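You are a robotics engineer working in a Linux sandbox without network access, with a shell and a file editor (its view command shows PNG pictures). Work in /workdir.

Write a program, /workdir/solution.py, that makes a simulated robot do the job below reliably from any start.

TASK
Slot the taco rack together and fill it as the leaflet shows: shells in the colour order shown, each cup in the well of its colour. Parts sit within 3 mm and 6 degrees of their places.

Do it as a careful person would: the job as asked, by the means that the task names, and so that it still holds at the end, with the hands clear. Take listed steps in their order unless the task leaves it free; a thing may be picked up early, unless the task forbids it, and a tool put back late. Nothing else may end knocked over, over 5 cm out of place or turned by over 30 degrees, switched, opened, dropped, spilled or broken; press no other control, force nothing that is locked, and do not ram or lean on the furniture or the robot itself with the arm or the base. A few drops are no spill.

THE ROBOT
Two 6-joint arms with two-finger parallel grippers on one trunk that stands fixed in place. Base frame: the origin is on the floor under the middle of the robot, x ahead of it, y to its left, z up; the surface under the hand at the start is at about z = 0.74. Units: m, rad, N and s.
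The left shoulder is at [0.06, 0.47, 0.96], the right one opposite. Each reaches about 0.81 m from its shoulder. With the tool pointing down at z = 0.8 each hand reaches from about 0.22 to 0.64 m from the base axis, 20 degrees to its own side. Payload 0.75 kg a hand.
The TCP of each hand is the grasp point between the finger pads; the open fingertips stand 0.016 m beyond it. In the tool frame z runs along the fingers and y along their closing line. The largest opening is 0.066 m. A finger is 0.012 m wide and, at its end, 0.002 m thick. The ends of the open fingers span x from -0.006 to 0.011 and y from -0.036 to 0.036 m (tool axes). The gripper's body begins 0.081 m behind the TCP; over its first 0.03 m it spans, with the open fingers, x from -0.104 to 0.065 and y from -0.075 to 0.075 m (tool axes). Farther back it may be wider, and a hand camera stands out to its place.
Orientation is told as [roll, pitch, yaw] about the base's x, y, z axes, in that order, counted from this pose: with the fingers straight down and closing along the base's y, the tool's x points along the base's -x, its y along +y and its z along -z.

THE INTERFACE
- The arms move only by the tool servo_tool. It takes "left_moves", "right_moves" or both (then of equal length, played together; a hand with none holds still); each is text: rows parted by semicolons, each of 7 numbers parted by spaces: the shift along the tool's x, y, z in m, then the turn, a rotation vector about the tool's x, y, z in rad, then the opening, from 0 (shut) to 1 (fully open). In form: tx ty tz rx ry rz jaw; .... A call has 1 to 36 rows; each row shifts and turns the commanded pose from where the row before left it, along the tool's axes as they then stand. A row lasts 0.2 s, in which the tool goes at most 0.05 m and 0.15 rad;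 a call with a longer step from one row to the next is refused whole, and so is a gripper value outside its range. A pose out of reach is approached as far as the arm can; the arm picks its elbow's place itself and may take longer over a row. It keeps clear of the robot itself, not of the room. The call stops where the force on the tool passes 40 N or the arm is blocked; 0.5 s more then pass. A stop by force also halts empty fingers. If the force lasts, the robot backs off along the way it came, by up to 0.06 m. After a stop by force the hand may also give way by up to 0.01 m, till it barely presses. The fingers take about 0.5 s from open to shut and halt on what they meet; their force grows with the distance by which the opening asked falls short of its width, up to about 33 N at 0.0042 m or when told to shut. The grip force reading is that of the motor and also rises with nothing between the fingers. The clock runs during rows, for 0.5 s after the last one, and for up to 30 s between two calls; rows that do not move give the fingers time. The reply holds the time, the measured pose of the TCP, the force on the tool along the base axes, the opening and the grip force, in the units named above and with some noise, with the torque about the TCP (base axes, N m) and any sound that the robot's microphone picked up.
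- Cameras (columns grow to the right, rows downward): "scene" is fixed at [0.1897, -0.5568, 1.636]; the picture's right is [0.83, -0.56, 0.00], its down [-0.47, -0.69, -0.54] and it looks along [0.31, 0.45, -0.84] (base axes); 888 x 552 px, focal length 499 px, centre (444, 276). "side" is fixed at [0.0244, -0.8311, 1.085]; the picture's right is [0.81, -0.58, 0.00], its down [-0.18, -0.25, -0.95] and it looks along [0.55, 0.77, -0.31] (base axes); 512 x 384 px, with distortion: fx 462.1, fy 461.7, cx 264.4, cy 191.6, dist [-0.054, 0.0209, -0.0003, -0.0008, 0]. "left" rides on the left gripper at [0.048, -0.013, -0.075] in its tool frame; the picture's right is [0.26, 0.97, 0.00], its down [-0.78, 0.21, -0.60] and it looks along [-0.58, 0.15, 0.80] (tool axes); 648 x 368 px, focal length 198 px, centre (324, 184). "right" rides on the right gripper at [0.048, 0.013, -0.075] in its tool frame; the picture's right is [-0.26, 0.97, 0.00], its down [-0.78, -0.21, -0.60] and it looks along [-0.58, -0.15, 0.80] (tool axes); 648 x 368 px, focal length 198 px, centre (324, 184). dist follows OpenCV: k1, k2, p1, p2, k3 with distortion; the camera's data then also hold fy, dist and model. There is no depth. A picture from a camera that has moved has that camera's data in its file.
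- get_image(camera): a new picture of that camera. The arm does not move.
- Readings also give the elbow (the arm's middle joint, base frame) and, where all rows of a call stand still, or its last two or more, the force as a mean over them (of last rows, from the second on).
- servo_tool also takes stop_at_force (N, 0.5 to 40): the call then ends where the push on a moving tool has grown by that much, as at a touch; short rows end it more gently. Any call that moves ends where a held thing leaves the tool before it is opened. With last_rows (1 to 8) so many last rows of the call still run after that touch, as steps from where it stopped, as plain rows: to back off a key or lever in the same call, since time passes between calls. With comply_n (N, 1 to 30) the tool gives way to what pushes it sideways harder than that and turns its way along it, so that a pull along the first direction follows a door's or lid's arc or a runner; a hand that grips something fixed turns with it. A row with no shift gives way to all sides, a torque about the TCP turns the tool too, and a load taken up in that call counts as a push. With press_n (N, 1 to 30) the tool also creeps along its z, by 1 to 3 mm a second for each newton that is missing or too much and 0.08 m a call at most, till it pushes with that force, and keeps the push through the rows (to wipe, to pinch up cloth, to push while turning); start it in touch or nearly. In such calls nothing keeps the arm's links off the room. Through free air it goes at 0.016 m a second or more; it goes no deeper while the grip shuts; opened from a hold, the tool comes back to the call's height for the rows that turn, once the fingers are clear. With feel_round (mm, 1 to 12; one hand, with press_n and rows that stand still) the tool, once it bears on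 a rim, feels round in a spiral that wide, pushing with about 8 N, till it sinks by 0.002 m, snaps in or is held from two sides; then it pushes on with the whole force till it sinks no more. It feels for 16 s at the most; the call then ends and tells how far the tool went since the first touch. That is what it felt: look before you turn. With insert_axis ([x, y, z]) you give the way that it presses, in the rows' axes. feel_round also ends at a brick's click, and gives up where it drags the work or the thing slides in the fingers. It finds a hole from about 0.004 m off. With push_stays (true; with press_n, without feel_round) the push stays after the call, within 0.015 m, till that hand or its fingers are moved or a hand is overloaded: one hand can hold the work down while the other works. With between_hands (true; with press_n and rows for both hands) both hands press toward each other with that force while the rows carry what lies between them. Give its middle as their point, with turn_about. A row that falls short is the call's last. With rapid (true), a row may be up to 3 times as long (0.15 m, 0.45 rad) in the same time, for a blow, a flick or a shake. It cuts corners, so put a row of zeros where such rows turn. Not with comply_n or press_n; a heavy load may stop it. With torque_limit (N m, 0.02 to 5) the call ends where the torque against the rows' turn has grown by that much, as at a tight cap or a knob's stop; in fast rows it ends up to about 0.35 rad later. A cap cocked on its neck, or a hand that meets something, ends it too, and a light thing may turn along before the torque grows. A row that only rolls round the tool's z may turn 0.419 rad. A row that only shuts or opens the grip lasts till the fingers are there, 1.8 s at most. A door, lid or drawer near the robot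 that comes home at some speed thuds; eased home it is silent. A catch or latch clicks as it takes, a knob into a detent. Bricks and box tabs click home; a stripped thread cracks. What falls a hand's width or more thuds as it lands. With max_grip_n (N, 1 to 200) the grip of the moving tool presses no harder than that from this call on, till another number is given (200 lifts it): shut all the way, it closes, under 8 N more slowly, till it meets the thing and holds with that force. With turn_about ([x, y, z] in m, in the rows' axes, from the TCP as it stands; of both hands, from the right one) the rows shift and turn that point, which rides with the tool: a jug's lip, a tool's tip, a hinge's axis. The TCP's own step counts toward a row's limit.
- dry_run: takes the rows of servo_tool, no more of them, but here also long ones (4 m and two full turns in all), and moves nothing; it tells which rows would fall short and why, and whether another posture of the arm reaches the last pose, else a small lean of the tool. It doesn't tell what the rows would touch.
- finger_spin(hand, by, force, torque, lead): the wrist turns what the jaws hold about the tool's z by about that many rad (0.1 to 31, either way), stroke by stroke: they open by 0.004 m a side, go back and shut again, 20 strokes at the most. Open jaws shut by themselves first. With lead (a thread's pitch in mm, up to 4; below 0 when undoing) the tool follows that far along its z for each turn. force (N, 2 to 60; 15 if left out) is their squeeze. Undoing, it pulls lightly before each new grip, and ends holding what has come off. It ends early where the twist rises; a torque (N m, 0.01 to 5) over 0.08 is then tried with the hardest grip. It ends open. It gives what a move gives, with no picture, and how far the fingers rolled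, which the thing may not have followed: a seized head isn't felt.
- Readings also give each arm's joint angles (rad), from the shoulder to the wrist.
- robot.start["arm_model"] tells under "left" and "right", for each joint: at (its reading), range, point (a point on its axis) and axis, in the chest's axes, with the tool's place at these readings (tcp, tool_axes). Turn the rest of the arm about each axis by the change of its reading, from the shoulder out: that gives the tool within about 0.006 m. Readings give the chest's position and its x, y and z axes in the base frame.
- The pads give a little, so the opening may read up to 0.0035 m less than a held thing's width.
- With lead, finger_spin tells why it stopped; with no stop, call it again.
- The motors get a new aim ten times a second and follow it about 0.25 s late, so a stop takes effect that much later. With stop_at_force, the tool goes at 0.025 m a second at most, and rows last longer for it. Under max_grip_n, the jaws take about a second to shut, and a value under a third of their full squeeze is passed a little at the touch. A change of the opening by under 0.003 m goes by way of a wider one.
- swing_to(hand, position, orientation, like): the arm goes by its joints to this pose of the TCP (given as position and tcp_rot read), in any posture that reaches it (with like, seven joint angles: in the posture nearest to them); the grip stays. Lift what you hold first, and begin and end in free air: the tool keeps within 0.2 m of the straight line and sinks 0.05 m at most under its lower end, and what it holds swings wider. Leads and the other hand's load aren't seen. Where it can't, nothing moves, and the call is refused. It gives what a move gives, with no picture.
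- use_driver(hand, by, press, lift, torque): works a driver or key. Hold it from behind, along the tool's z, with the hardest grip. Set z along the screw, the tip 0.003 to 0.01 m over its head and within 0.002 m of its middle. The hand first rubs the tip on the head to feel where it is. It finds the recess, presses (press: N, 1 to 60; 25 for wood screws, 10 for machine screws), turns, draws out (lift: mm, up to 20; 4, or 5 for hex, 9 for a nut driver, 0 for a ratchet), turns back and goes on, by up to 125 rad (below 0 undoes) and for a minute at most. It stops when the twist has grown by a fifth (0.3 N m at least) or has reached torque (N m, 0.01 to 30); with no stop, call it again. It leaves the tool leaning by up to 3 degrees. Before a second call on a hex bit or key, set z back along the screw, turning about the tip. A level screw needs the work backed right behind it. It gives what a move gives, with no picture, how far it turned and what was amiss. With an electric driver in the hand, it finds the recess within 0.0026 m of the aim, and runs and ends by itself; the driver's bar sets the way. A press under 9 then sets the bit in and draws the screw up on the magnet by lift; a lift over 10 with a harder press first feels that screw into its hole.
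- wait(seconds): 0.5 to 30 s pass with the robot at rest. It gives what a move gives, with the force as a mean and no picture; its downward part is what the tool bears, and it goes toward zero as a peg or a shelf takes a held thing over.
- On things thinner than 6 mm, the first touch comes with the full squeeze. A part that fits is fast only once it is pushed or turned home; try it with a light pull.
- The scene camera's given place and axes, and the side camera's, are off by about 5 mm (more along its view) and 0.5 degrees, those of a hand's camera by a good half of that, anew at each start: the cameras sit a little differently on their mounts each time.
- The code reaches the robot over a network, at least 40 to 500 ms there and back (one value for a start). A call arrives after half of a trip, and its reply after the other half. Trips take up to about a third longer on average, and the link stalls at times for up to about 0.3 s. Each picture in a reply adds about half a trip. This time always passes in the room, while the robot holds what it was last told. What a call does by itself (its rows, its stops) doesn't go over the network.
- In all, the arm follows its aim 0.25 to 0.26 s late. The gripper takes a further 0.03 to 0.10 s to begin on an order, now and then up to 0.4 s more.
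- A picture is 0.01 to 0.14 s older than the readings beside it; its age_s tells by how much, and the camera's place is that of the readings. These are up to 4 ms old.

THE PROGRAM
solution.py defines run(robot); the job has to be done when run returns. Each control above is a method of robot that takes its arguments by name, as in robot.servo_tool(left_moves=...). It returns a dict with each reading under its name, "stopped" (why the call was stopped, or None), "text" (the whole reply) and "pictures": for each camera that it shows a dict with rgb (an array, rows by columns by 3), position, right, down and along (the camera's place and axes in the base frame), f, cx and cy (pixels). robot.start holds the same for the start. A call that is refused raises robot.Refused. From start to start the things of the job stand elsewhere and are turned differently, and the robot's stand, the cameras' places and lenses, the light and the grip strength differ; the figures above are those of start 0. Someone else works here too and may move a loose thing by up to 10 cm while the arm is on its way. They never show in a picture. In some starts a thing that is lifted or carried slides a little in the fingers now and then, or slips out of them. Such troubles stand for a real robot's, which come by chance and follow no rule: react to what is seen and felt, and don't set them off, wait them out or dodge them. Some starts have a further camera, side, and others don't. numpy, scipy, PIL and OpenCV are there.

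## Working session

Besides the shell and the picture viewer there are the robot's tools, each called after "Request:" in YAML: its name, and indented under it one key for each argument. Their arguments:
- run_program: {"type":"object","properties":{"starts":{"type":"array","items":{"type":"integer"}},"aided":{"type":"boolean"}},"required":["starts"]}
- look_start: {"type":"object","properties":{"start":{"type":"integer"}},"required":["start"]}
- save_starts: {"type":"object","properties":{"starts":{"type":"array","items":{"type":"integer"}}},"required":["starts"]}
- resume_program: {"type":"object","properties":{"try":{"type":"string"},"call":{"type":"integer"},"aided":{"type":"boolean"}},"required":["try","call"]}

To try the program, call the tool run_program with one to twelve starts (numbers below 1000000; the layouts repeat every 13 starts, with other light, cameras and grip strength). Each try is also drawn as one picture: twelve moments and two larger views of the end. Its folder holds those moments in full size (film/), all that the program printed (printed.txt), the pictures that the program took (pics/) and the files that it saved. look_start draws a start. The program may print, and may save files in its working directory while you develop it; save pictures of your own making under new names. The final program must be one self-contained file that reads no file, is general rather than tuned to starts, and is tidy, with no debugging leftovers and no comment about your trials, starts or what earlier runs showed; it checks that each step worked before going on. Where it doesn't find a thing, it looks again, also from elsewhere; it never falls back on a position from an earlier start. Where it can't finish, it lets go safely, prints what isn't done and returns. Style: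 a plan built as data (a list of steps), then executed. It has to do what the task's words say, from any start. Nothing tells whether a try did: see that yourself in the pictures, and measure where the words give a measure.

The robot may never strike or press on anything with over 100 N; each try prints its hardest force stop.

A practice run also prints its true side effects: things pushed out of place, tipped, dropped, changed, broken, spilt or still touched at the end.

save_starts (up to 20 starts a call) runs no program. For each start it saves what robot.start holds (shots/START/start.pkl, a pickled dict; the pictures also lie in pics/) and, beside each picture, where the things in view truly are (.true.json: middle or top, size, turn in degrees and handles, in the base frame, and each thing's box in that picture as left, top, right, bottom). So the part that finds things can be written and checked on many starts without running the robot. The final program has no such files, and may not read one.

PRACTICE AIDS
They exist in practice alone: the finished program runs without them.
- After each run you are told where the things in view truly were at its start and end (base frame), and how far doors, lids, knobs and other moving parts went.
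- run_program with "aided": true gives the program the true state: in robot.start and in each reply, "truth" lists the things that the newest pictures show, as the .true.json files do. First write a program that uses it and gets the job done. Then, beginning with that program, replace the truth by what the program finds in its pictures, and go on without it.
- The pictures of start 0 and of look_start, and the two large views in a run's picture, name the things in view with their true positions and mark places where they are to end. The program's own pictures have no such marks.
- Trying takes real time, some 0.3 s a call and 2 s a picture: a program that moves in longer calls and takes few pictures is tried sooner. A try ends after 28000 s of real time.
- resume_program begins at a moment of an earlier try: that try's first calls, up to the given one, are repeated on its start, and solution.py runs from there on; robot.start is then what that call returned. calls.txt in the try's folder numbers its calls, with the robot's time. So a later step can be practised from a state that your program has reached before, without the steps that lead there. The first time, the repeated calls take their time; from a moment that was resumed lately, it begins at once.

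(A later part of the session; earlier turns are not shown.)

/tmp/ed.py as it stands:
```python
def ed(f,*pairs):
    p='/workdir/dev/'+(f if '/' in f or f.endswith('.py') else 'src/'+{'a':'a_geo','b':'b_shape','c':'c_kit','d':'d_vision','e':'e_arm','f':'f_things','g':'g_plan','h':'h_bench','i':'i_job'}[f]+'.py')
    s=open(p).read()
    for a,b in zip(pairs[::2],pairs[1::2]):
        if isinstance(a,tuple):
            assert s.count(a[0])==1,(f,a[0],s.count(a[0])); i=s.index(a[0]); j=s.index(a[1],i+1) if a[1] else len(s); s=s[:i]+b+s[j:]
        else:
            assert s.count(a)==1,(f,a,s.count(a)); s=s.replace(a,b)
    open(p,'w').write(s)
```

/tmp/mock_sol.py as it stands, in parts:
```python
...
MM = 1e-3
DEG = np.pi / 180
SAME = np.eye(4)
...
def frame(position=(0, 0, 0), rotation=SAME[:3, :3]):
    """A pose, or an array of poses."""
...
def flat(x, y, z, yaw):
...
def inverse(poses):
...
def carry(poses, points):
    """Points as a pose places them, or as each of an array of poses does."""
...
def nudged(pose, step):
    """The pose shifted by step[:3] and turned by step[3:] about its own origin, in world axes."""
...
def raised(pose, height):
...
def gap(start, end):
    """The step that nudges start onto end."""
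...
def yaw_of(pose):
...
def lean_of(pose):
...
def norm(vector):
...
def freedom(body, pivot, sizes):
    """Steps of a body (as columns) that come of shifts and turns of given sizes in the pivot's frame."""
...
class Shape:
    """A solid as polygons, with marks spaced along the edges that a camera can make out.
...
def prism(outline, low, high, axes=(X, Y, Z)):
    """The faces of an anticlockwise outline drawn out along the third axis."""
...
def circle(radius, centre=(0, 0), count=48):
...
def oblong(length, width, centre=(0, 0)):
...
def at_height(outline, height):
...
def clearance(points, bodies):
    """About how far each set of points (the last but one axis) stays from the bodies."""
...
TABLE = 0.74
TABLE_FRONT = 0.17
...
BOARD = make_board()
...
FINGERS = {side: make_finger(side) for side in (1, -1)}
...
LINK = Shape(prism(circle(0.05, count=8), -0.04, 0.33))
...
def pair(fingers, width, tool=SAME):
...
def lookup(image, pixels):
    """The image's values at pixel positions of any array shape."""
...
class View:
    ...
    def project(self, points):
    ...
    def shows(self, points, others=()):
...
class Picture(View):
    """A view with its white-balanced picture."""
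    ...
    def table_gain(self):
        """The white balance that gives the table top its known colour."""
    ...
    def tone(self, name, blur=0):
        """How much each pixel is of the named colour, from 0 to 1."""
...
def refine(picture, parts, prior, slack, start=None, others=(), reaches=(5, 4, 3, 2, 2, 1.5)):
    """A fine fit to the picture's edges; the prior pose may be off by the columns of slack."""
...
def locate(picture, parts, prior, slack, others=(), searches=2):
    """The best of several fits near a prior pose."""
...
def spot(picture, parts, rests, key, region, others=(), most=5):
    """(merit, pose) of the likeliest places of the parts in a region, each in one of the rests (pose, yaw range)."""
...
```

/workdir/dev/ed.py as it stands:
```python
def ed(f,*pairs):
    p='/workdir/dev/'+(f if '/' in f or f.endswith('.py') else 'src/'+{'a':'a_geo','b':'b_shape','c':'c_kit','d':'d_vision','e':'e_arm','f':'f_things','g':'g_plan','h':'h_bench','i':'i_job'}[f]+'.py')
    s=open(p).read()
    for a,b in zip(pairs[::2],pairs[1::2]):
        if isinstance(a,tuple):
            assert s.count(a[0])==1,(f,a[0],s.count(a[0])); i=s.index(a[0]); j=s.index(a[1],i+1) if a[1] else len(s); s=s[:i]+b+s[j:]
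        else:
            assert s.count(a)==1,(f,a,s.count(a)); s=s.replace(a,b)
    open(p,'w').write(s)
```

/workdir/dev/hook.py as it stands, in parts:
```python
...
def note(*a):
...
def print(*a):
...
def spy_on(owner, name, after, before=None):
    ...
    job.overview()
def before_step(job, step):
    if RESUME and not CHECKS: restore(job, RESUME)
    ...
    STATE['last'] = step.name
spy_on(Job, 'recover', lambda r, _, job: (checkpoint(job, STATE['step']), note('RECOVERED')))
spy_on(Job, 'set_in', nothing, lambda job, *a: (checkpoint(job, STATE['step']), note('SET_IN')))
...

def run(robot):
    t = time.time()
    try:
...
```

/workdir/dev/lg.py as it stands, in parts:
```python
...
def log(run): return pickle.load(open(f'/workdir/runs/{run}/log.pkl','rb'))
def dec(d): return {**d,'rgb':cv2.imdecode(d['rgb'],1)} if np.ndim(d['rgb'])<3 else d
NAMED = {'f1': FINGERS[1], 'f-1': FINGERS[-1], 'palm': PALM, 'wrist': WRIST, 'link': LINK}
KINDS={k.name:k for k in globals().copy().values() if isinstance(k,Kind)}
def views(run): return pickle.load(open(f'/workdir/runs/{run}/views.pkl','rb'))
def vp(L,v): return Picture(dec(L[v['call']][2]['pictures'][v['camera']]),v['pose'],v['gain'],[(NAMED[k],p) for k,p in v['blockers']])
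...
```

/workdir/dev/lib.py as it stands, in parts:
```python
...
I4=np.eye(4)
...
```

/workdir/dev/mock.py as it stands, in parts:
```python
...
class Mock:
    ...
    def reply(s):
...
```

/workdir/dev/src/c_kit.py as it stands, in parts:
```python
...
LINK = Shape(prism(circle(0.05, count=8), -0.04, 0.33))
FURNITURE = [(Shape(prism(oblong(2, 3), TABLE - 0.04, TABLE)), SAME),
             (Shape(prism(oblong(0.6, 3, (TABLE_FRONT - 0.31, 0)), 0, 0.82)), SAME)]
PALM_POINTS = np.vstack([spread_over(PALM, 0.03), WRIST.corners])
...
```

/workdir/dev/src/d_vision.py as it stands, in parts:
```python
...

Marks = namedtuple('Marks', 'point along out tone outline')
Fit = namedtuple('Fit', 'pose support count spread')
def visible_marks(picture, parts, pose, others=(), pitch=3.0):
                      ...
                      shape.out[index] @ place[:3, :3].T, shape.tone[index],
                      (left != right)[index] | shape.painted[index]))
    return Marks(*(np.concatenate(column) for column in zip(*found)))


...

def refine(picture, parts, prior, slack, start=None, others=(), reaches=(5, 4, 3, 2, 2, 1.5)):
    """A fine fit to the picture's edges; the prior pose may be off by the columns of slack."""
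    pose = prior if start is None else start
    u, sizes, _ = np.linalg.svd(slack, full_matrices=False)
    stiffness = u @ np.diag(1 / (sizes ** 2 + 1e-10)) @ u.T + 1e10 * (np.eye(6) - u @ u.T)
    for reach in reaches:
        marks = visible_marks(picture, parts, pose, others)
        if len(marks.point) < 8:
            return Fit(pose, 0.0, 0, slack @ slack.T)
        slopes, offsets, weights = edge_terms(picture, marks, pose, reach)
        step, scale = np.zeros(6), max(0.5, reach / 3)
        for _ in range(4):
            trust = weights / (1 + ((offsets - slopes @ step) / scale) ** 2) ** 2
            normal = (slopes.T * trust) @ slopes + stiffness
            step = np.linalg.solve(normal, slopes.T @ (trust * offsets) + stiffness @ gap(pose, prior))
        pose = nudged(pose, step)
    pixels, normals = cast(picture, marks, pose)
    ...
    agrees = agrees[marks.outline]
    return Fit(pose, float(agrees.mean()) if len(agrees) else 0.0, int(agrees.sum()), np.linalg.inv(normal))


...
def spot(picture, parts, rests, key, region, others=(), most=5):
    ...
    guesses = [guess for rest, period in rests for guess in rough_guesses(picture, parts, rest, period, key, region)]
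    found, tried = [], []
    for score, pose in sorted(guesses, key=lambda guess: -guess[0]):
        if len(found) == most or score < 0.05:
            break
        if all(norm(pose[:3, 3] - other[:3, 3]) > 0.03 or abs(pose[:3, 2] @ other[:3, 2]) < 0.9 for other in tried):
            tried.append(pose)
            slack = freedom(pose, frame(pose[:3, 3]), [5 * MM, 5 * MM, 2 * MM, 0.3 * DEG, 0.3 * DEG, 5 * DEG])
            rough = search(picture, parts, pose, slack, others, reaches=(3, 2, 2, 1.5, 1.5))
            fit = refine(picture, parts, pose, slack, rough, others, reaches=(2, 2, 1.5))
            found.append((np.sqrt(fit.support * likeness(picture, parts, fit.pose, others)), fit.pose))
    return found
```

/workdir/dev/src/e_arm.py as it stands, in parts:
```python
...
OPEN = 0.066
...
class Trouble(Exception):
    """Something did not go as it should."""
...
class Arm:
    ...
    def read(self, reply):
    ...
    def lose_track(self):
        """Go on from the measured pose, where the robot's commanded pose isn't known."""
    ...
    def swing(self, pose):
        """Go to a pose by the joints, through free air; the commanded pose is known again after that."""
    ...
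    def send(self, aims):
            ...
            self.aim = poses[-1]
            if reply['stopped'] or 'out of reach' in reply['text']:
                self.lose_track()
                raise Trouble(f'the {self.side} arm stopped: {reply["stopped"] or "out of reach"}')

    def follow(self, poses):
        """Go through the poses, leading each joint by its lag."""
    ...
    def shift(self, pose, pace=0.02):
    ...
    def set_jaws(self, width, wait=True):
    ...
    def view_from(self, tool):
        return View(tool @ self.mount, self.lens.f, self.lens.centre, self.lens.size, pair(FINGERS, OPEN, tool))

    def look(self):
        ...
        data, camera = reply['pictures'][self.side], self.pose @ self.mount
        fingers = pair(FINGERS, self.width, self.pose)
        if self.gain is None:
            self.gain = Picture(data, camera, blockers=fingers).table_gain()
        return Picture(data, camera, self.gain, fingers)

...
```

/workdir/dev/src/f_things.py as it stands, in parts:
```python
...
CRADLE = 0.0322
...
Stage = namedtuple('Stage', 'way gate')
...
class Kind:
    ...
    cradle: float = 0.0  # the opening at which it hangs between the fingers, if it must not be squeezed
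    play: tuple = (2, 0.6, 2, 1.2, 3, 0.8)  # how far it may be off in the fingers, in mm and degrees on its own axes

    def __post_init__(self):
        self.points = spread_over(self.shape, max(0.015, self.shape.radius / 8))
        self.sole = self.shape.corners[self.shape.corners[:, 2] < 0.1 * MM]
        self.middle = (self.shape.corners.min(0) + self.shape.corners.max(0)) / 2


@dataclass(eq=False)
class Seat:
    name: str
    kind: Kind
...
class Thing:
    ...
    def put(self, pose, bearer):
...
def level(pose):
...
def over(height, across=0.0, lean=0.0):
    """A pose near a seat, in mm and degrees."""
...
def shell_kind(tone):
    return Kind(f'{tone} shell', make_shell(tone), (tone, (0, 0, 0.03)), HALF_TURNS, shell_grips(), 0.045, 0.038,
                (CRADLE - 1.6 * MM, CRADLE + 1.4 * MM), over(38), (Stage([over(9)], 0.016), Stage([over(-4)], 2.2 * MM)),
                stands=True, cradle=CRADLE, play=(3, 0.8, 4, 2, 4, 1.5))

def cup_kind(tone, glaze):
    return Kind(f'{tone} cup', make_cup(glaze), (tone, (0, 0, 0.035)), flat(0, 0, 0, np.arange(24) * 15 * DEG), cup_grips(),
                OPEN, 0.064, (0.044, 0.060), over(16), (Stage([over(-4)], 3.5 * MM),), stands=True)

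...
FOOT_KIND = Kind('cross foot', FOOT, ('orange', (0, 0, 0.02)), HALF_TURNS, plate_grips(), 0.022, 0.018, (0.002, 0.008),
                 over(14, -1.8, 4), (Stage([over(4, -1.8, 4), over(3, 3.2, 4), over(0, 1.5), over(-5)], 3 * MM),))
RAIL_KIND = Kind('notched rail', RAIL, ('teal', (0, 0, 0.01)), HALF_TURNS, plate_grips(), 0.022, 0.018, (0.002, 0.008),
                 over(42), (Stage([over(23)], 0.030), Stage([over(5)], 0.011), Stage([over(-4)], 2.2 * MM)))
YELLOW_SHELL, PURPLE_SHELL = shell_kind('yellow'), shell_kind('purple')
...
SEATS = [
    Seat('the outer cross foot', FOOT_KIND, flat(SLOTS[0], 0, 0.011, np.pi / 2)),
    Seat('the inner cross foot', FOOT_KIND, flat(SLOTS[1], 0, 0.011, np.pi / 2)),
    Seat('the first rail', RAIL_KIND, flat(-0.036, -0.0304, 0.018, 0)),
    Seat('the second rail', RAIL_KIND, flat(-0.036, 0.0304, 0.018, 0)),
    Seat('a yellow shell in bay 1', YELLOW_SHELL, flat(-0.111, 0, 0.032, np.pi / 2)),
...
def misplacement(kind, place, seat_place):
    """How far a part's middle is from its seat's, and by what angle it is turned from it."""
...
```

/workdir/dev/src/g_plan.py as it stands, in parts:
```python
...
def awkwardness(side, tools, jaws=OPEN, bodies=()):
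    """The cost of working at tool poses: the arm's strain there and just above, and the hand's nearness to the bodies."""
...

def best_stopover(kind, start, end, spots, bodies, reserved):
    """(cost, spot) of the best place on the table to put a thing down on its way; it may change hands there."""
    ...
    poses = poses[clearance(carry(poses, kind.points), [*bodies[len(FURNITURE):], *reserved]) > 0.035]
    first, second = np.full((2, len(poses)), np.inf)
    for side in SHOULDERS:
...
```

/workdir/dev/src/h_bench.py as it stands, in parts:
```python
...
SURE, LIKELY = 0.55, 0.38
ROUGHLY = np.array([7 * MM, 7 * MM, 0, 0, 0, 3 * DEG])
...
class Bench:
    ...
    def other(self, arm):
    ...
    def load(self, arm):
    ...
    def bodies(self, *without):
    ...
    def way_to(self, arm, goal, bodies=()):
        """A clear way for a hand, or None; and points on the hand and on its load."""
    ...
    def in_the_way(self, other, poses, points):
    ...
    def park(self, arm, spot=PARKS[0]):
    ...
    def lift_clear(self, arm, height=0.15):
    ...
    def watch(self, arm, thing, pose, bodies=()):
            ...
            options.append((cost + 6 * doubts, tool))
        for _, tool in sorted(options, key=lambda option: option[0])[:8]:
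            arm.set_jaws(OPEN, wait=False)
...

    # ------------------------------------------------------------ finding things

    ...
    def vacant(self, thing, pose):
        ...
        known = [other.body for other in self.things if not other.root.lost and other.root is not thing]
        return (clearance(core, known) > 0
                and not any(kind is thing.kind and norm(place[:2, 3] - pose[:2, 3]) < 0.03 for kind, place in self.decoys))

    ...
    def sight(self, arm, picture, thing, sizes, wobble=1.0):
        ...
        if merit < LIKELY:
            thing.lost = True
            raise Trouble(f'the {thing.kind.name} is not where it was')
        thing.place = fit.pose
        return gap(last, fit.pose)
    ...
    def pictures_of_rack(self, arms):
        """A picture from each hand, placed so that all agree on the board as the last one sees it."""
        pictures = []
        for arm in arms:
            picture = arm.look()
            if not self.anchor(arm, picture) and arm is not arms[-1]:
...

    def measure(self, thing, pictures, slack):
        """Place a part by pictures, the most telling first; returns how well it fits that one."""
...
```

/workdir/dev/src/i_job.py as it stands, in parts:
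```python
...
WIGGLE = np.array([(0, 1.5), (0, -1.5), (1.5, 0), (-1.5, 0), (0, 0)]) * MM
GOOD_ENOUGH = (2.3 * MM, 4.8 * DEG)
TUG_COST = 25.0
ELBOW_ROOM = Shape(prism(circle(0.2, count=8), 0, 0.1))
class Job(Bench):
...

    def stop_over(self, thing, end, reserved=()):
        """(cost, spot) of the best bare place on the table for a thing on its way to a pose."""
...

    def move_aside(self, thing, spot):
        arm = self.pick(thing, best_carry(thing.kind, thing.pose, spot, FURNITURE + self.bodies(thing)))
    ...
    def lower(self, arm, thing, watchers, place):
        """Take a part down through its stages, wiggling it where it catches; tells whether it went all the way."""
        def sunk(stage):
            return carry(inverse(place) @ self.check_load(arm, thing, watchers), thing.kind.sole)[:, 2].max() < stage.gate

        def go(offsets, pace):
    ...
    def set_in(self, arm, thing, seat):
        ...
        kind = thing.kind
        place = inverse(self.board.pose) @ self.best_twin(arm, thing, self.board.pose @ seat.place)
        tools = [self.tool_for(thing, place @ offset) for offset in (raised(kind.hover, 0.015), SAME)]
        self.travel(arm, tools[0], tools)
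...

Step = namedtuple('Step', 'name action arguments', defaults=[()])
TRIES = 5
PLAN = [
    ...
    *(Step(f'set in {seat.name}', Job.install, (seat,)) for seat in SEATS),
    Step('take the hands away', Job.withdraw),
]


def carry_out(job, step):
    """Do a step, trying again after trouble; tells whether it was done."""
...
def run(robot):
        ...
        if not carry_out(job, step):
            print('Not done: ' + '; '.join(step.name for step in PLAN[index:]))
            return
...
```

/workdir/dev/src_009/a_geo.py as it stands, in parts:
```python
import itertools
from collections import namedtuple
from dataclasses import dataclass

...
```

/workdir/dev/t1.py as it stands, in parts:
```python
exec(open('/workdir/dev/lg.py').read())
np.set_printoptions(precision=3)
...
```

```bash
cd /workdir/dev; cp -r src src_024; cat > e1.py <<'E'
exec(open('/workdir/dev/ed.py').read())
ed('d', '''def refine(picture, parts, prior, slack, start=None, others=(), reaches=(5, 4, 3, 2, 2, 1.5)):
    """A fine fit to the picture's edges; the prior pose may be off by the columns of slack."""
    pose = prior if start is None else start
    u, sizes, _ = np.linalg.svd(slack, full_matrices=False)
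    stiffness = u @ np.diag(1 / (sizes ** 2 + 1e-10)) @ u.T + 1e10 * (np.eye(6) - u @ u.T)
''','''def refine(picture, parts, prior, slack, start=None, others=(), reaches=(5, 4, 3, 2, 2, 1.5)):
    """A fine fit to the picture's edges; the prior pose may be off by the columns of slack.

    Blur and glare eat into a silhouette, so a seventh unknown tells by how many pixels it has grown.
    """
    pose = prior if start is None else start
    u, sizes, _ = np.linalg.svd(slack, full_matrices=False)
    stiffness = np.eye(7) / GROWTH[1] ** 2
    stiffness[:6, :6] = u @ np.diag(1 / (sizes ** 2 + 1e-10)) @ u.T + 1e10 * (np.eye(6) - u @ u.T)
''', '''        step, scale = np.zeros(6), max(0.5, reach / 3)
        for _ in range(4):
            trust = weights / (1 + ((offsets - slopes @ step) / scale) ** 2) ** 2
''','''        sureness = 1 / (1 + (SHAPE_ERROR * np.linalg.norm(slopes[:, :3], axis=1)) ** 2 * marks.solid)
        slopes, step, scale = np.c_[slopes, marks.outline & marks.solid], np.r_[np.zeros(6), growth], max(0.5, reach / 3)
        for _ in range(4):
            trust = sureness * weights / (1 + ((offsets - slopes @ step) / scale) ** 2) ** 2
''','''stiffness @ gap(pose, prior))
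        pose = nudged(pose, step)''','''stiffness @ np.r_[gap(pose, prior), GROWTH[0]])
        pose, growth = nudged(pose, step[:6]), step[6]''',
'''    pose = prior if start is None else start
    u, s''','''    pose, growth = prior if start is None else start, GROWTH[0]
    u, s''',
'int(agrees.sum()), np.linalg.inv(normal))','int(agrees.sum()), np.linalg.inv(normal)[:6, :6])',
"Marks = namedtuple('Marks', 'point along out tone outline')","GROWTH = (-0.3, 0.4)\nSHAPE_ERROR = 0.8 * MM\n\nMarks = namedtuple('Marks', 'point along out tone outline solid')",
"(left != right)[index] | shape.painted[index]))","(left != right)[index] | shape.painted[index], ~shape.painted[index]))")
ed('c','''FURNITURE = [(Shape(prism(oblong(2, 3), TABLE - 0.04, TABLE)), SAME),
             (Shape(prism(oblong(0.6, 3, (TABLE_FRONT - 0.31, 0)), 0, 0.82)), SAME)]''',
'''TRUNK = (Shape(prism(oblong(0.4, 1.6, (TABLE_FRONT - 0.2, 0)), TABLE, 0.838)), SAME)
FURNITURE = [(Shape(prism(oblong(2, 3), TABLE - 0.04, TABLE)), SAME), TRUNK]''')
ed('e','self.lens.size, pair(FINGERS, OPEN, tool))','self.lens.size, [*pair(FINGERS, OPEN, tool), TRUNK])',
'''        fingers = pair(FINGERS, self.width, self.pose)
        if self.gain is None:
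            self.gain = Picture(data, camera, blockers=fingers).table_gain()
        return Picture(data, camera, self.gain, fingers)''','''        blockers = [*pair(FINGERS, self.width, self.pose), TRUNK]
        if self.gain is None:
            self.gain = Picture(data, camera, blockers=blockers).table_gain()
        return Picture(data, camera, self.gain, blockers)''',
'''            if reply['stopped'] or 'out of reach' in reply['text']:
                self.lose_track()''','''            shortfalls = np.array(re.findall(r'short by ([\\d.]+) m and ([\\d.]+) rad', reply['text']), float).reshape(-1, 2)
            self.on_track &= 'out of reach' not in reply['text']
            if reply['stopped'] or (shortfalls.sum(0) > (0.006, 0.02)).any():
                self.lose_track()''')
ed('a','import itertools\n','import itertools\nimport re\n')
ed('hook.py',"'link': LINK}","'link': LINK, 'trunk': TRUNK[0]}")
E
python e1.py; sed -i "s/'link': LINK}/'link': LINK, 'trunk': TRUNK[0]}/" lg.py; grep -rhn "out of reach" /workdir/runs/*/calls.txt 2>/dev/null | cut -c1-330 | sort | uniq | head -8; python - <<'E'
import pickle,glob
for f in sorted(glob.glob('/workdir/runs/*/log.pkl')):
    try: L=pickle.load(open(f,'rb'))
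    except Exception as e: continue
    for x in L[1:]:
        try: t=x[2]['text']
        except Exception: continue
        for l in t.split('\n'):
            if 'out of reach' in l: print(f[14:26],l[:420])
E
```

```text
009_start0/l right hand out of reach, approached as far as the arm can: row 17 (row 17: the arm can't take that pose from this posture; short by 0.005 m and 0.017 rad)
009_start0/l right hand out of reach, approached as far as the arm can: row 17 (row 17: the arm can't take that pose from this posture; short by 0.004 m and 0.017 rad)
009_start0/l right hand out of reach, approached as far as the arm can: row 17 (row 17: the arm can't take that pose from this posture; short by 0.005 m and 0.017 rad)
009_start0/l right hand out of reach, approached as far as the arm can: row 17 (row 17: the arm can't take that pose from this posture; short by 0.005 m and 0.017 rad)
009_start0/l right hand out of reach, approached as far as the arm can: row 17 (row 17: the arm can't take that pose from this posture; short by 0.005 m and 0.017 rad)
009_start10/ left hand out of reach, approached as far as the arm can: row 9 (row 9: joint 4 at its end (1 is at the shoulder); short by 0.006 m and 0.052 rad)
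009_start2/l right hand out of reach, approached as far as the arm can: row 13 (row 13: joint 4 at its end (1 is at the shoulder); short by 0.011 m and 0.052 rad)
009_start3/l right hand out of reach, approached as far as the arm can: row 13 (row 13: joint 4 at its end (1 is at the shoulder); short by 0.008 m and 0.087 rad)
009_start4/l right hand out of reach, approached as far as the arm can: row 14 (row 14: the arm can't take that pose from this posture; short by 0.019 m and 0.017 rad)
009_start4/l left hand out of reach, approached as far as the arm can: row 6 (row 6: the arm would meet the other arm; short by 0.007 m and 0.0 rad)
009_start5/l right hand out of reach, approached as far as the arm can: row 15 (row 15: joint 4 at its end (1 is at the shoulder); short by 0.008 m and 0.07 rad)
009_start6/l right hand out of reach, approached as far as the arm can: row 14 (row 14: the arm can't take that pose from this posture; short by 0.009 m and 0.07 rad)
009_start7/l left hand out of reach, approached as far as the arm can: row 12 (row 12: the arm can't take that pose from this posture; short by 0.022 m and 0.052 rad)
009_start7/l left hand out of reach, approached as far as the arm can: row 13 (row 13: the arm can't take that pose from this posture; short by 0.018 m and 0.07 rad)
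009_start7/l left hand out of reach, approached as far as the arm can: row 13 (row 13: the arm can't take that pose from this posture; short by 0.017 m and 0.07 rad)
009_start7/l left hand out of reach, approached as far as the arm can: row 13 (row 13: the arm can't take that pose from this posture; short by 0.017 m and 0.07 rad)
009_start7/l left hand out of reach, approached as far as the arm can: row 13 (row 13: the arm can't take that pose from this posture; short by 0.015 m and 0.07 rad)
009_start8/l right hand out of reach, approached as far as the arm can: row 18 (row 18: the arm can't take that pose from this posture; short by 0.019 m and 0.017 rad)
009_start8/l left hand out of reach, approached as far as the arm can: row 11 (row 11: the arm can't take that pose from this posture; short by 0.006 m and 0.017 rad)
009_start8/l left hand out of reach, approached as far as the arm can: row 11 (row 11: the arm can't take that pose from this posture; short by 0.005 m and 0.017 rad)
024_start4/l right hand out of reach, approached as far as the arm can: row 5 (row 5: the arm would meet the robot's body; short by 0.003 m and 0.0 rad)
```

```bash
cd /workdir/dev; cat > e1.py <<'E'
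exec(open('/workdir/dev/ed.py').read())
ed('e','''            shortfalls = np.array(re.findall(r'short by ([\\d.]+) m and ([\\d.]+) rad', reply['text']), float).reshape(-1, 2)
            self.on_track &= 'out of reach' not in reply['text']
            if reply['stopped'] or (shortfalls.sum(0) > (0.006, 0.02)).any():
''','''            if reply['stopped'] or 'out of reach' in reply['text']:
''')
ed('a','import re\n','')
E
python e1.py
cat > rb.py <<'E'
# refit logged measurements: prints offsets from the seat, new code
exec(open('/workdir/dev/lg.py').read())
np.set_printoptions(linewidth=200,suppress=True,precision=1)
run=sys.argv[1]; lo,hi=int(sys.argv[2]),int(sys.argv[3])
L=log(run); V=[v for v in views(run) if v['tag']=='measure' and lo<=v['call']<=hi]
for a,b in zip(V,V[1:]):
    if b['call']!=a['call']+1 or a['camera']==b['camera']: continue
    B=[(KINDS[n].shape,q) for n,q in a['things']]; k=a['thing']; kind=KINDS[a['things'][k][0]]; pose=B[k][1]
    others=[x for i,x in enumerate(B) if i!=k]; pics=[vp(L,a),vp(L,b)]
    for p in pics:
        f=locate(p,[(BOARD,I4)],B[0][1],freedom(B[0][1],p.pose,[1*MM]*3+[.3*DEG]*3),B[1:]); p.pose=B[0][1]@inverse(f.pose)@p.pose
    near=min((B[0][1]@s.place@t for s in SEATS if s.kind is kind for t in kind.twins),key=lambda s:norm(gap(s,pose)*[1,1,1,.01,.01,.01]))
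    def fit(prior,sl):
        f=locate(pics[0],[(kind.shape,I4)],prior,sl,others); g=refine(pics[1],[(kind.shape,I4)],f.pose,np.linalg.cholesky(f.spread),others=others,reaches=(3,2,2,1.5))
        o=gap(I4,inverse(near)@g.pose); return '%s%s %.2f %.2f'%(o[:3]*1e3,o[3:]/DEG,f.support,g.support),g.pose
    o=gap(I4,inverse(near)@pose)
    t,p=fit(pose,freedom(pose,pose@frame(kind.middle),np.array(kind.play)*np.repeat([MM,DEG],3)))
    s=''
    if abs(o[2])<.005:
        q=inverse(near)@p; q=near@flat(*q[:2,3],0,yaw_of(q)); s=fit(q,freedom(q,q,[2*MM,MM,0,2*DEG,0,DEG]))[0]
    print(a['call'],kind.name[:6],'old %s%s'%(o[:3]*1e3,o[3:]/DEG),'new',t,'rest',s)
E
export OMP_NUM_THREADS=1 OPENBLAS_NUM_THREADS=1; python rb.py 024_start1 110 150 & python rb.py 024_start9 310 380 > /tmp/o2; wait; cat /tmp/o2
```

```text
111 cross  old [-1.   2.2 29.5][-3.8  0.7  0.1] new [-1.4  2.1 28.7][-3.7  0.8  0.2] 0.91 0.62 rest 
116 cross  old [-0.5 -2.  14.9][-3.8 -0.7 -0.7] new [-0.7 -2.2 14.1][-4.  -0.4 -0.6] 0.87 0.73 rest 
119 cross  old [ 1.7  0.  -3.2][0.1 0.1 0.1] new [ 1.3  0.2 -2.5][0.2 0.1 0.2] 1.00 0.72 rest [ 1.3  0.2 -0. ][0.1 0.  0.4] 0.73 0.68
122 cross  old [-0.6 -0.8 10.6][-0.7  0.9  0.2] new [-1.  -1.1 12.5][-1.   1.1  0.3] 0.96 0.73 rest 
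126 cross  old [ 0.7 -1.  18.1][-3.8 -1.5 -0.1] new [ 0.1 -1.2 17.6][-3.9 -1.  -0. ] 0.86 0.74 rest 
129 cross  old [ 1.8  0.2 -3.2][1.3 0.5 0.1] new [ 1.3  0.2 -2.3][1.4 0.7 0.3] 1.00 0.75 rest [1.6 0.1 0. ][0.4 0.  0.8] 0.88 0.75
132 cross  old [ 1.8  0.  16. ][ 1.4 -0.3  0.4] new [ 1.1 -0.1 15.4][ 1.5 -0.2  0.6] 0.91 0.82 rest 
135 cross  old [-0.1 -2.  14.8][-4.4 -0.5 -0.3] new [-0.4 -2.2 14.1][-4.6 -0.4 -0.2] 0.89 0.75 rest 
138 cross  old [ 5.9 -2.9  7.9][ 0.3 -0.7 -0.3] new [ 5.1 -3.1  6.8][ 0.2 -0.8 -0.1] 0.91 0.67 rest 
141 cross  old [ 5.1 -3.8  8.2][-0.8 -0.8 -0.2] new [ 4.5 -4.   7.3][-0.9 -0.4  0.1] 0.90 0.58 rest 
144 cross  old [ 2.1 -1.4 17.5][-0.   0.1  0. ] new [ 1.6 -1.6 16.8][0.  0.1 0.2] 0.85 0.71 rest 
148 cross  old [ 0.7 -1.  14.1][-4.4 -0.4  0.2] new [ 0.4 -1.3 13.3][-4.5 -0.2  0.3] 0.85 0.72 rest 
311 yellow old [-2.2  1.4 58.9][ 1.2 -1.5  0.5] new [-2.   1.7 60.4][1.2 0.5 1. ] 0.95 0.63 rest 
314 yellow old [ 0.6  0.2 39.3][ 1.6 -3.9  0.7] new [-0.1  0.2 39.4][ 1.8 -0.4  0.8] 0.93 0.66 rest 
317 yellow old [-0.8 -1.1  8.2][ 0.9 -1.8  0.2] new [-1.  -1.1  8.7][ 1.1 -1.3  0.2] 0.87 0.66 rest 
320 yellow old [-0.2 -0.8 -1. ][ 1.2 -2.7  0.2] new [-0.6 -0.5 -0.6][ 1.7 -1.4  0.3] 0.83 0.58 rest [-0.5 -0.8 -0. ][0.9 0.  0.5] 0.76 0.60
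323 yellow old [-0.  -0.9 -0.9][ 1.3 -2.6  0.4] new [-0.8 -0.6 -0.5][ 1.8 -1.4  0.5] 0.74 0.62 rest [-0.6 -0.5  0. ][0.1 0.  0.2] 0.79 0.52
326 yellow old [ 1.5 -0.  38.6][1.3 0.6 1. ] new [ 1.6  0.  37.7][1.6 0.1 0.9] 0.91 0.66 rest 
330 yellow old [ 0.1  0.9 38.7][ 2.  -0.5  0.2] new [-0.3  0.9 37.5][ 2.4 -0.   0. ] 0.89 0.68 rest 
333 yellow old [-0.6  1.1  7.9][ 1.9 -0.3 -0.6] new [-1.6  0.7  7.4][ 1.8  0.1 -1. ] 0.79 0.58 rest 
336 yellow old [-1.1  0.2 -0.8][ 0.5 -2.3 -0.3] new [-1.8  0.2 -0.7][ 1.2 -1.5 -0.8] 0.72 0.57 rest [-1.4 -0.  -0. ][ 0.6 -0.  -0.8] 0.72 0.44
339 yellow old [ 0.3  0.8 39.6][ 2.2 -3.2 -0.2] new [-0.3  0.7 39.1][ 2.4 -0.6 -0.3] 0.89 0.60 rest 
345 yellow old [-1.1 -1.1 35.5][ 1.  -4.9 -1. ] new [-1.8 -0.9 36.1][ 1.4 -2.4 -0.8] 0.73 0.70 rest 
351 yellow old [ 0.5 -0.  38.3][ 0.8 -6.9 -0.3] new [ 0.4 -0.3 38.8][ 0.7 -7.  -0.5] 0.80 0.65 rest 
354 yellow old [0.  1.5 8. ][ 0.8 -2.9  0. ] new [-0.1  1.4  8.6][ 0.9 -2.   0. ] 0.88 0.66 rest 
357 yellow old [-0.1  1.4 -0.9][ 0.9 -2.7  0. ] new [-0.7  1.7 -0.3][ 1.4 -0.7  0.2] 0.91 0.59 rest [-0.4  1.5 -0. ][1.1 0.  0.3] 0.84 0.66
360 yellow old [-0.3  1.5 -1.8][ 0.7 -3.4  0.2] new [-0.8  1.5 -1.6][ 1.2 -2.2 -0.1] 0.78 0.54 rest [-0.7  1.4  0. ][ 0.6 -0.  -0.1] 0.85 0.40
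363 yellow old [ 1.   1.9 37.3][ 0.7 -6.8 -0.6] new [ 0.8  1.8 37.6][ 0.7 -6.9 -0.7] 0.68 0.66 rest 
366 yellow old [-0.3  0.2 37.3][ 0.4 -7.5 -0.2] new [-0.4  0.2 37.6][ 0.6 -7.9 -0.3] 0.69 0.65 rest 
369 yellow old [-0.3  0.8  7.8][ 0.7 -4.9  0.1] new [-0.7  1.1  7.9][ 1.2 -2.7  0.3] 0.84 0.73 rest 
372 yellow old [-1.1  1.9 -1.3][ 1.5 -2.9  0.3] new [-1.3  1.7 -0.8][ 1.5 -1.4  0.3] 0.79 0.60 rest [-0.9  1.5  0. ][0.7 0.  0.3] 0.83 0.40
375 yellow old [-0.9 -0.2 -1. ][ 1.  -2.9  0.2] new [-1.5  0.4 -0.5][ 1.6 -1.2  0.4] 0.86 0.57 rest [-0.8  0.5  0. ][-0.1 -0.   0.1] 0.74 0.51
```

```bash
cd /workdir/dev; cat ed.py; cat > e1.py <<'E'
exec(open('/workdir/dev/ed.py').read())
ed('f','''    play: tuple = (2, 0.6, 2, 1.2, 3, 0.8)  # how far it may be off in the fingers, in mm and degrees on its own axes
''','''    play: tuple = (2, 0.6, 2, 1.2, 3, 0.8)  # how far it may be off in the fingers, in mm and degrees on its own axes
    leeway: float = 4 * MM  # how far off it may seem once it has sunk into a seat, most of which leave it no play
''','''        self.middle = (self.shape.corners.min(0) + self.shape.corners.max(0)) / 2
''','''        self.middle = (self.shape.corners.min(0) + self.shape.corners.max(0)) / 2

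    def height(self, pose):
        """How high its sole is at a pose: at the highest, or in the middle if it hangs free to level itself."""
        return pose[2, 3] if self.cradle else carry(pose, self.sole)[:, 2].max()
''','Stage([over(-4)], 2.2 * MM)),\n                stands=True, cradle=CRADLE, play=(3, 0.8, 4, 2, 4, 1.5))','Stage([over(-4)], 0.004)),\n                stands=True, cradle=CRADLE, play=(3, 0.8, 4, 2, 4, 1.5), leeway=2.5 * MM)',
'(Stage([over(-4)], 3.5 * MM),)','(Stage([over(-4)], 0.0045),)','over(-5)], 3 * MM),))','over(-5)], 0.0038),))','Stage([over(-4)], 2.2 * MM)))','Stage([over(-4)], 0.004)))')
ed('g',('def best_stopover(','    first, second = np.full'),'''def best_stopover(kind, start, end, poses, bodies):
    """(cost, pose) of the best of the poses to put a thing down at on its way; it may change hands there."""
''')
ed('h',('        for _, tool in sorted(options, key=lambda option: option[0])[:8]:','    # ------------------------------------------------------------ finding things'),
'''        tried = []
        for _, tool in sorted(options, key=lambda option: option[0])[:16]:
            if len(tried) < 2 and all(norm(gap(tool, other)[:3]) > 0.06 for other in tried):
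                arm.set_jaws(OPEN, wait=False)
                way, points = self.way_to(arm, tool)
                if way and not self.in_the_way(self.other(arm), way, points):
                    arm.follow(way)
                    tried.append(tool)
                    if self.anchor(arm, arm.look()):
                        break
        return bool(tried)

''',
'''        return (clearance(core, known) > 0
                and not any(kind is thing.kind and norm(place[:2, 3] - pose[:2, 3]) < 0.03 for kind, place in self.decoys))''',
'''        in_vain = sum(kind is thing.kind and norm(place[:2, 3] - pose[:2, 3]) < 0.03 for kind, place in self.decoys)
        return clearance(core, known) > 0 and in_vain < 2''',
'''            thing.lost = True
            raise Trouble(f'the {thing.kind.name} is not where it was')''','''            thing.lost = True
            self.decoys.append((thing.kind, last))
            raise Trouble(f'the {thing.kind.name} is not where it was')''',
('        pictures = []\n        for arm in arms:\n            picture = arm.look()','    def measure(self'),
'''        pictures, places, anchored = [], [], False
        for arm in arms:
            pictures.append(arm.look())
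            anchored |= self.anchor(arm, pictures[-1])
            places.append(inverse(self.board.pose) @ pictures[-1].pose)
        if not anchored and len(arms) > 1 and norm(self.sight(arms[0], pictures[0], self.board, ROUGHLY)[:2]) > 0.01:
            raise Trouble('the board has been moved')
        for arm, picture, place in zip(arms, pictures, places):
            picture.pose = self.board.pose @ place if anchored else picture.pose
            picture.blockers += self.other(arm).bodies
        return pictures

''')
ed('i','GOOD_ENOUGH = (2.3 * MM, 4.8 * DEG)\n','''LOOSE = np.array([1.5 * MM, 1.5 * MM, 1.5 * MM, 2 * DEG, 1.5 * DEG, 1 * DEG])
SEATED = np.array([2 * MM, 1 * MM, 0, 2 * DEG, 0, 1 * DEG])
MOST_ASKEW = 5.3 * DEG
''',('    def stop_over(self','    def move_aside'),'''    def free_poses(self, thing, reserved=()):
        """Poses at which a thing could stand on bare table, clear of the others and of the reserved bodies."""
        ring = np.vstack([circle(radius, count=12) for radius in (0.03, 0.06)])
        points = np.array([at_height(ring + spot, TABLE) for spot in SPOTS])
        bare = lookup(self.scene.tone('table'), self.scene.project(points)) > 0.3
        bare |= ~self.scene.shows(points.reshape(-1, 3)).reshape(bare.shape)
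        yaws = np.arange(0, 2 * np.pi / len(thing.kind.twins), 15 * DEG)
        poses = flat(*SPOTS[bare.mean(1) > 0.85].T[..., None], TABLE, yaws).reshape(-1, 4, 4)
        return poses[clearance(carry(poses, thing.kind.points), [*self.bodies(thing), *reserved]) > 0.035]

    def stop_over(self, thing, end, reserved=()):
        """(cost, spot) of the best place on the table for a thing on its way to a pose."""
        return best_stopover(thing.kind, thing.pose, end, self.free_poses(thing, reserved), FURNITURE + self.bodies(thing))

    def free_hand(self, arm):
        """Put what a hand holds down on the handiest bare spot."""
        thing = self.load(arm)
        poses = (self.free_poses(thing)[:, None] @ thing.kind.twins).reshape(-1, 4, 4)
        costs = awkwardness(arm.side, poses @ self.grip_on(thing), thing.kind.release, FURNITURE + self.bodies(thing))
        costs += 10 * np.linalg.norm(poses[:, :3, 3] - thing.pose[:3, 3], axis=1)
        if not np.isfinite(costs).any():
            raise Trouble(f'there is no room to put the {thing.kind.name} down')
        self.put_down(arm, thing, poses[costs.argmin()])

''',
'''        def sunk(stage):
            return carry(inverse(place) @ self.check_load(arm, thing, watchers), thing.kind.sole)[:, 2].max() < stage.gate
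''','''        def sunk(stage):
            return thing.kind.height(inverse(place) @ self.check_load(arm, thing, watchers)) < stage.gate
''',
('        place = inverse(self.board.pose) @ self.best_twin(arm, thing, self.board.pose @ seat.place)','        tools = [self.tool_for'),
'        aim = place = inverse(self.board.pose) @ self.best_twin(arm, thing, self.board.pose @ seat.place)\n',
('        for _ in range(4):\n            self.line_up','Step = namedtuple'),
'''        for leeway in np.array([0.7, 0.8, 0.9, 1, 1]) * kind.leeway:
            self.line_up(arm, thing, watchers, aim @ kind.hover)
            if self.lower(arm, thing, watchers, aim):
                if not kind.cradle or self.sits(thing, seat, self.pictures_of_rack([*watchers, arm]), leeway):
                    self.let_go(arm, thing, self.board)
                    return watchers
                miss = carry(inverse(self.board.pose @ place) @ thing.pose, kind.middle)
                aim = aim @ frame(np.clip(-0.6 * miss, -2 * MM, 2 * MM) * (1, 1, 0))
            arm.shift(raised(arm.goal, kind.hover[2, 3] + 5 * MM), 0.008)
        raise Trouble(f'the {kind.name} would not go in')

    def sits(self, thing, seat, pictures, leeway=None):
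        """Whether the pictures show a part down in its seat, and near enough to its middle."""
        kind, home = thing.kind, self.board.pose @ seat.place
        support = self.measure(thing, pictures, freedom(thing.pose, thing.pose @ frame(kind.middle), LOOSE))
        off = inverse(home) @ thing.pose
        if support < LIKELY or abs(kind.height(off)) > kind.stages[-1].gate or lean_of(off) > 2 * MOST_ASKEW:
            return False
        thing.put(home @ flat(*off[:2, 3], 0, yaw_of(off)), thing.bearer)
        self.measure(thing, pictures, freedom(thing.pose, thing.pose, SEATED))
        distance, angle = misplacement(kind, thing.pose, home)
        return distance < (leeway or kind.leeway) and angle < MOST_ASKEW

    def close_look(self, thing):
        """Pictures of a part on the board from both hands, each placed to see it well."""
        self.withdraw()
        watchers = [arm for arm in self.arms.values() if self.watch(arm, thing, thing.pose)]
        if not watchers:
            raise Trouble(f'no camera can be brought to the {thing.kind.name}')
        watchers.sort(key=lambda arm: -norm(gap(arm.pose, thing.pose)[:3]))
        return self.pictures_of_rack(watchers)

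    def install(self, seat):
        """Fill a seat, unless a second look shows that the part that was left there sits well after all."""
        self.survey()
        for thing in self.spare_parts():
            if thing.kind is seat.kind and thing.bearer is self.board and self.sits(thing, seat, self.close_look(thing)):
                break
        else:
            arm = next((arm for arm in self.arms.values() if self.load(arm)), None) or self.fetch(seat)
            thing = self.load(arm)
            watchers = self.set_in(arm, thing, seat)
            if not self.sits(thing, seat, self.pictures_of_rack([*watchers, arm])):
                raise Trouble(f'the {thing.kind.name} does not sit well')
        self.filled[seat.name] = thing

    def review(self):
        """Look the shells and cups over once more, and set in again what has shifted."""
        if not self.open_seats():
            pictures = self.close_look(self.filled[SEATS[-3].name])
            for seat in SEATS:
                if seat.kind.stands and not self.sits(self.filled[seat.name], seat, pictures):
                    del self.filled[seat.name]
        for seat in self.open_seats():
            self.install(seat)

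    def withdraw(self):
        for arm in self.arms.values():
            self.park(arm)

    def recover(self, afresh):
        """After trouble, get the hands into free air and put down what they hold; a plate only to start afresh."""
        for arm in self.arms.values():
            load = self.load(arm)
            if not load and arm.width < 0.058:
                arm.set_jaws(arm.width + 0.008)
            self.lift_clear(arm)
            if load and not self.holds(arm, load):
                load.put(level(load.pose), None)
                load.lost = True
            if not arm.on_track:
                arm.swing(arm.pose)
        for arm in self.arms.values():
            if self.load(arm) and (afresh or self.load(arm).kind.stands):
                self.free_hand(arm)


''',
"    Step('take the hands away', Job.withdraw),\n]","    Step('look the rack over', Job.review),\n    Step('take the hands away', Job.withdraw),\n]\nGIVING_UP = Step('put everything down and take the hands away', Job.withdraw)",
('def carry_out(job, step):','def run(robot)'),'''def carry_out(job, step, tries=range(TRIES)):
    """Do a step, trying again after trouble; tells whether it was done."""
    for attempt in tries:
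        try:
            if attempt:
                job.recover(afresh=attempt >= TRIES - 2)
            step.action(job, *step.arguments)
            return True
        except (Trouble, job.robot.Refused) as trouble:
            print(f'{step.name}: {trouble}')
    return False


''',
"            print('Not done: '","            carry_out(job, GIVING_UP, range(TRIES, TRIES + 3))\n            print('Not done: '",
'TRIES = 5','TRIES = 6')
ed('hook.py',"spy_on(Job, 'recover', lambda r, _, job: (","spy_on(Job, 'sits', lambda r, _, job, th, seat, *a: note('SITS', seat.name, r))\nspy_on(Job, 'recover', lambda r, _, job, **k: (",
'def before_step(job, step):','def before_step(job, step, *a):')
E
python e1.py; sed -n '/^def best_stopover/,/^def remoteness/p' src/g_plan.py; cat mock.py | head -80
```

```text
def ed(f,*pairs):
    p='/workdir/dev/'+(f if '/' in f or f.endswith('.py') else 'src/'+{'a':'a_geo','b':'b_shape','c':'c_kit','d':'d_vision','e':'e_arm','f':'f_things','g':'g_plan','h':'h_bench','i':'i_job'}[f]+'.py')
    s=open(p).read()
    for a,b in zip(pairs[::2],pairs[1::2]):
        if isinstance(a,tuple):
            assert s.count(a[0])==1,(f,a[0],s.count(a[0])); i=s.index(a[0]); j=s.index(a[1],i+1) if a[1] else len(s); s=s[:i]+b+s[j:]
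        else:
            assert s.count(a)==1,(f,a,s.count(a)); s=s.replace(a,b)
    open(p,'w').write(s)
def best_stopover(kind, start, end, poses, bodies):
    """(cost, pose) of the best of the poses to put a thing down at on its way; it may change hands there."""
    first, second = np.full((2, len(poses)), np.inf)
    for side in SHOULDERS:
        first = np.minimum(first, (taking(side, kind, start, bodies).min(0) + leaving(side, kind, poses)).min(-1))
        second = np.minimum(second, (taking(side, kind, poses).min(-2) + leaving(side, kind, end, bodies)).min(-1))
    ways = 5 * np.linalg.norm(poses[:, :3, 3] - start[:3, 3], axis=1)
    best = np.inf, None
    for index in np.argsort(first + second + ways)[:60]:
        if first[index] + second[index] + ways[index] >= best[0]:
            break
        cost = (best_carry(kind, start, poses[index], bodies).cost + ways[index]
                + max(second[index], min(taking(side, kind, poses[index], bodies).min() for side in SHOULDERS)))
        best = min(best, (cost, poses[index]), key=lambda option: option[0])
    return best


def remoteness(kind, pose):
"""kinematic stand-in for the robot: catches coding and planning errors only"""
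import sys,glob,os
_n='__mock__'
src=''.join(open(f).read() for f in sorted(glob.glob('/workdir/dev/src/*.py')))+open('/workdir/dev/hook.py').read()
open('/tmp/mock_sol.py','w').write(src); exec(compile(src,'/tmp/mock_sol.py','exec'))
REPLAY=True
Ls=pickle.load(open('/workdir/dev/layouts.pkl','rb'))
_t=open('/workdir/dev/tp.py').read(); exec(_t[_t.index('def world'):_t.index('def draw')].replace('level(tpose(t))','level(tpose(t))'))
COL={'board':(150,95,60),'holder':(200,170,120),'leaflet':(235,232,225),'cross foot':(235,100,30),'notched rail':(30,150,150),'yellow shell':(235,175,40),'purple shell':(80,55,100),'red cup':(205,50,45),'green cup':(90,160,60)}
class Mock:
    class Refused(Exception): pass
    def __init__(s,n):
        s.st=pickle.load(open(f'/workdir/shots/{n}/start.pkl','rb')); b,h,l,p=world(n%13); s.board=b; s.things=[b,h,l]+p
        for t in p: t.put(t.pose,None)
        s.n=n; s.rng=np.random.default_rng(n); s.clock=0; s.np=0; s.worst={}
        s.a={}
        for side in SHOULDERS:
            a=type('A',(),{})(); a.side=side; a.cmd=frame(np.add(s.st[side+'_position'],(0,0,.007)),DOWN); a.w=OPEN; a.off=s.rng.normal(0,.7,6)*OFFSET_SIZES; a.load=None; s.a[side]=a; s.move(a)
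        s.start=s.reply(); s.start['pictures']={c:s.st['pictures'][c] for c in('scene','left','right')}
    def move(s,a):
        q=joints_for(a.side,a.cmd); q=np.clip(getattr(a,'q',q),q-lag(q,1),q-lag(q,-1))+s.rng.normal(0,2e-4,6); a.pose=tool_at(a.side,q+a.off); t=a.load
        if t is s.board: t.put(level(a.pose@a.rel),None)
        elif t:
            loc=inverse(s.board.pose)@t.pose; floor=0
            for seat in SEATS:
                if seat.kind is t.kind and norm(loc[:2,3]-seat.place[:2,3])<.01: floor=seat.place[2,3]
            if t.kind.cradle:
                t.place=a.hang
                if t.pose[2,3]<TABLE+floor: t.put(flat(*t.pose[:2,3],TABLE+floor,yaw_of(t.pose)),a)
            elif t.pose[2,3]<TABLE+floor: a.pose=raised(a.pose,TABLE+floor-t.pose[2,3]); q=joints_for(a.side,a.pose)-a.off
        a.q=q
    def reply(s):
        r={'stopped':None,'text':'','clock':s.clock}
        for side,a in s.a.items():
            T=tool_at(side,a.q); r.update({side+'_position':T[:3,3],side+'_tcp_rot':Rotation.from_matrix(T[:3,:3]@DOWN).as_euler('xyz'),side+'_width':a.w,side+'_joint angles':[0]*7})
        return r
    def servo_tool(s,**k):
        for side,a in s.a.items():
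            rows=[np.array(r.split(),float) for r in k.get(side+'_moves','').split(';') if r]; assert len(rows)<=36
            for r in rows:
                assert norm(r[:3])<=.05 and norm(r[3:6])<=.15
                a.cmd=a.cmd@frame(r[:3],turn(r[3:6])); s.clock+=.2; s.move(a)
                if (r[6]==0 or abs(r[6]*OPEN-CRADLE)<1e-5) and not a.load and a.w>r[6]*OPEN+1e-5:
                    tip=carry(a.pose,TIP)[None]; t=min(s.things[:1]+s.things[3:],key=lambda t:float(clearance(tip,[t.body])))
                    a.w=r[6]*OPEN
                    if clearance(tip,[t.body])<.002:
                        a.load=t
                        if t is s.board: a.w=.02; a.rel=inverse(a.pose)@t.pose
                        else:
                            a.w=np.mean(t.kind.widths) if t.kind.widths[0]>0 else .001; rel=inverse(t.pose)@a.pose
                            tw,g=min(itertools.product(t.kind.twins,range(len(t.kind.grips.cost))),key=lambda o:norm(gap(rel,o[0]@t.kind.grips.tool[o[1]])*(5,5,5,1,1,1)))
                            t.place,t.bearer=inverse(tw@t.kind.grips.held[g])@nudged(SAME,s.rng.normal(0,1,6)*(.001,0,.001,0,.02,0)),a; a.hang=t.place
                elif r[6]>0 and abs(r[6]*OPEN-CRADLE)>1e-5:
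                    if a.load: a.load.put(a.load.pose,None); a.load=None
                    a.w=r[6]*OPEN
                pts=carry(a.pose,PALM_POINTS)
                for t in s.things:
                    c=float(clearance(pts,[t.body]))
                    if c<.004 and t is not a.load: note('MOCK palm hit',side,t.kind.name,c*1e3)
                o=[b for b in s.a.values() if b is not a][0]
                if clearance(carry(a.pose,hand_points(a.w)),s.armbodies(o))<.005: note('MOCK arms hit')
        s.clock+=.8; return s.reply()
    def armbodies(s,a):
        u,f,T=links_at(a.side,a.q+a.off); return [(LINK,u),(LINK,f)]+hand_bodies(a.w,T)
    def swing_to(s,hand,position,orientation,like):
        a=s.a[hand]; a.cmd=frame(position,Rotation.from_euler('xyz',orientation).as_matrix()@DOWN); s.move(a); return s.reply()
    def get_image(s,camera):
        d=dict(s.st['pictures'][camera]); s.np+=1
        cam=camera_pose(d)@nudged(SAME,np.array([.004,-.005,.008,.008,-.007,.005])) if camera=='scene' else s.a[camera].pose@drawn_mount(camera)
        H,W=d['rgb'].shape[:2]; k=2; v=View(cam,d['f']*k,np.array([d['cx'],d['cy']])*k,np.array([W,H])*k)
        im=np.empty((H*k,W*k,3),np.uint8); im[:]=(204,170,117); Zb=np.full((H*k,W*k),9.,np.float32); inv=inverse(cam)
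        def fill(tris,cols):
            loc=carry(inv,tris.reshape(-1,3)).reshape(-1,3,3); px=v.project(tris.reshape(-1,3)).reshape(-1,3,2)
            L=[]
            for l,c in zip(loc,cols):
                if l[:,2].min()>.015: L.append((l,c))
                elif l[:,2].max()>.015: q=clipped(l); L+=[(q[[0,i,i+1]],c) for i in range(1,len(q)-1)]
            for l,c in L:
                p=v.centre+v.f*l[:,:2]/l[:,2:]
                lo=np.maximum(np.floor(p.min(0)),0).astype(int); hi=np.minimum(np.ceil(p.max(0)),v.size).astype(int)
```

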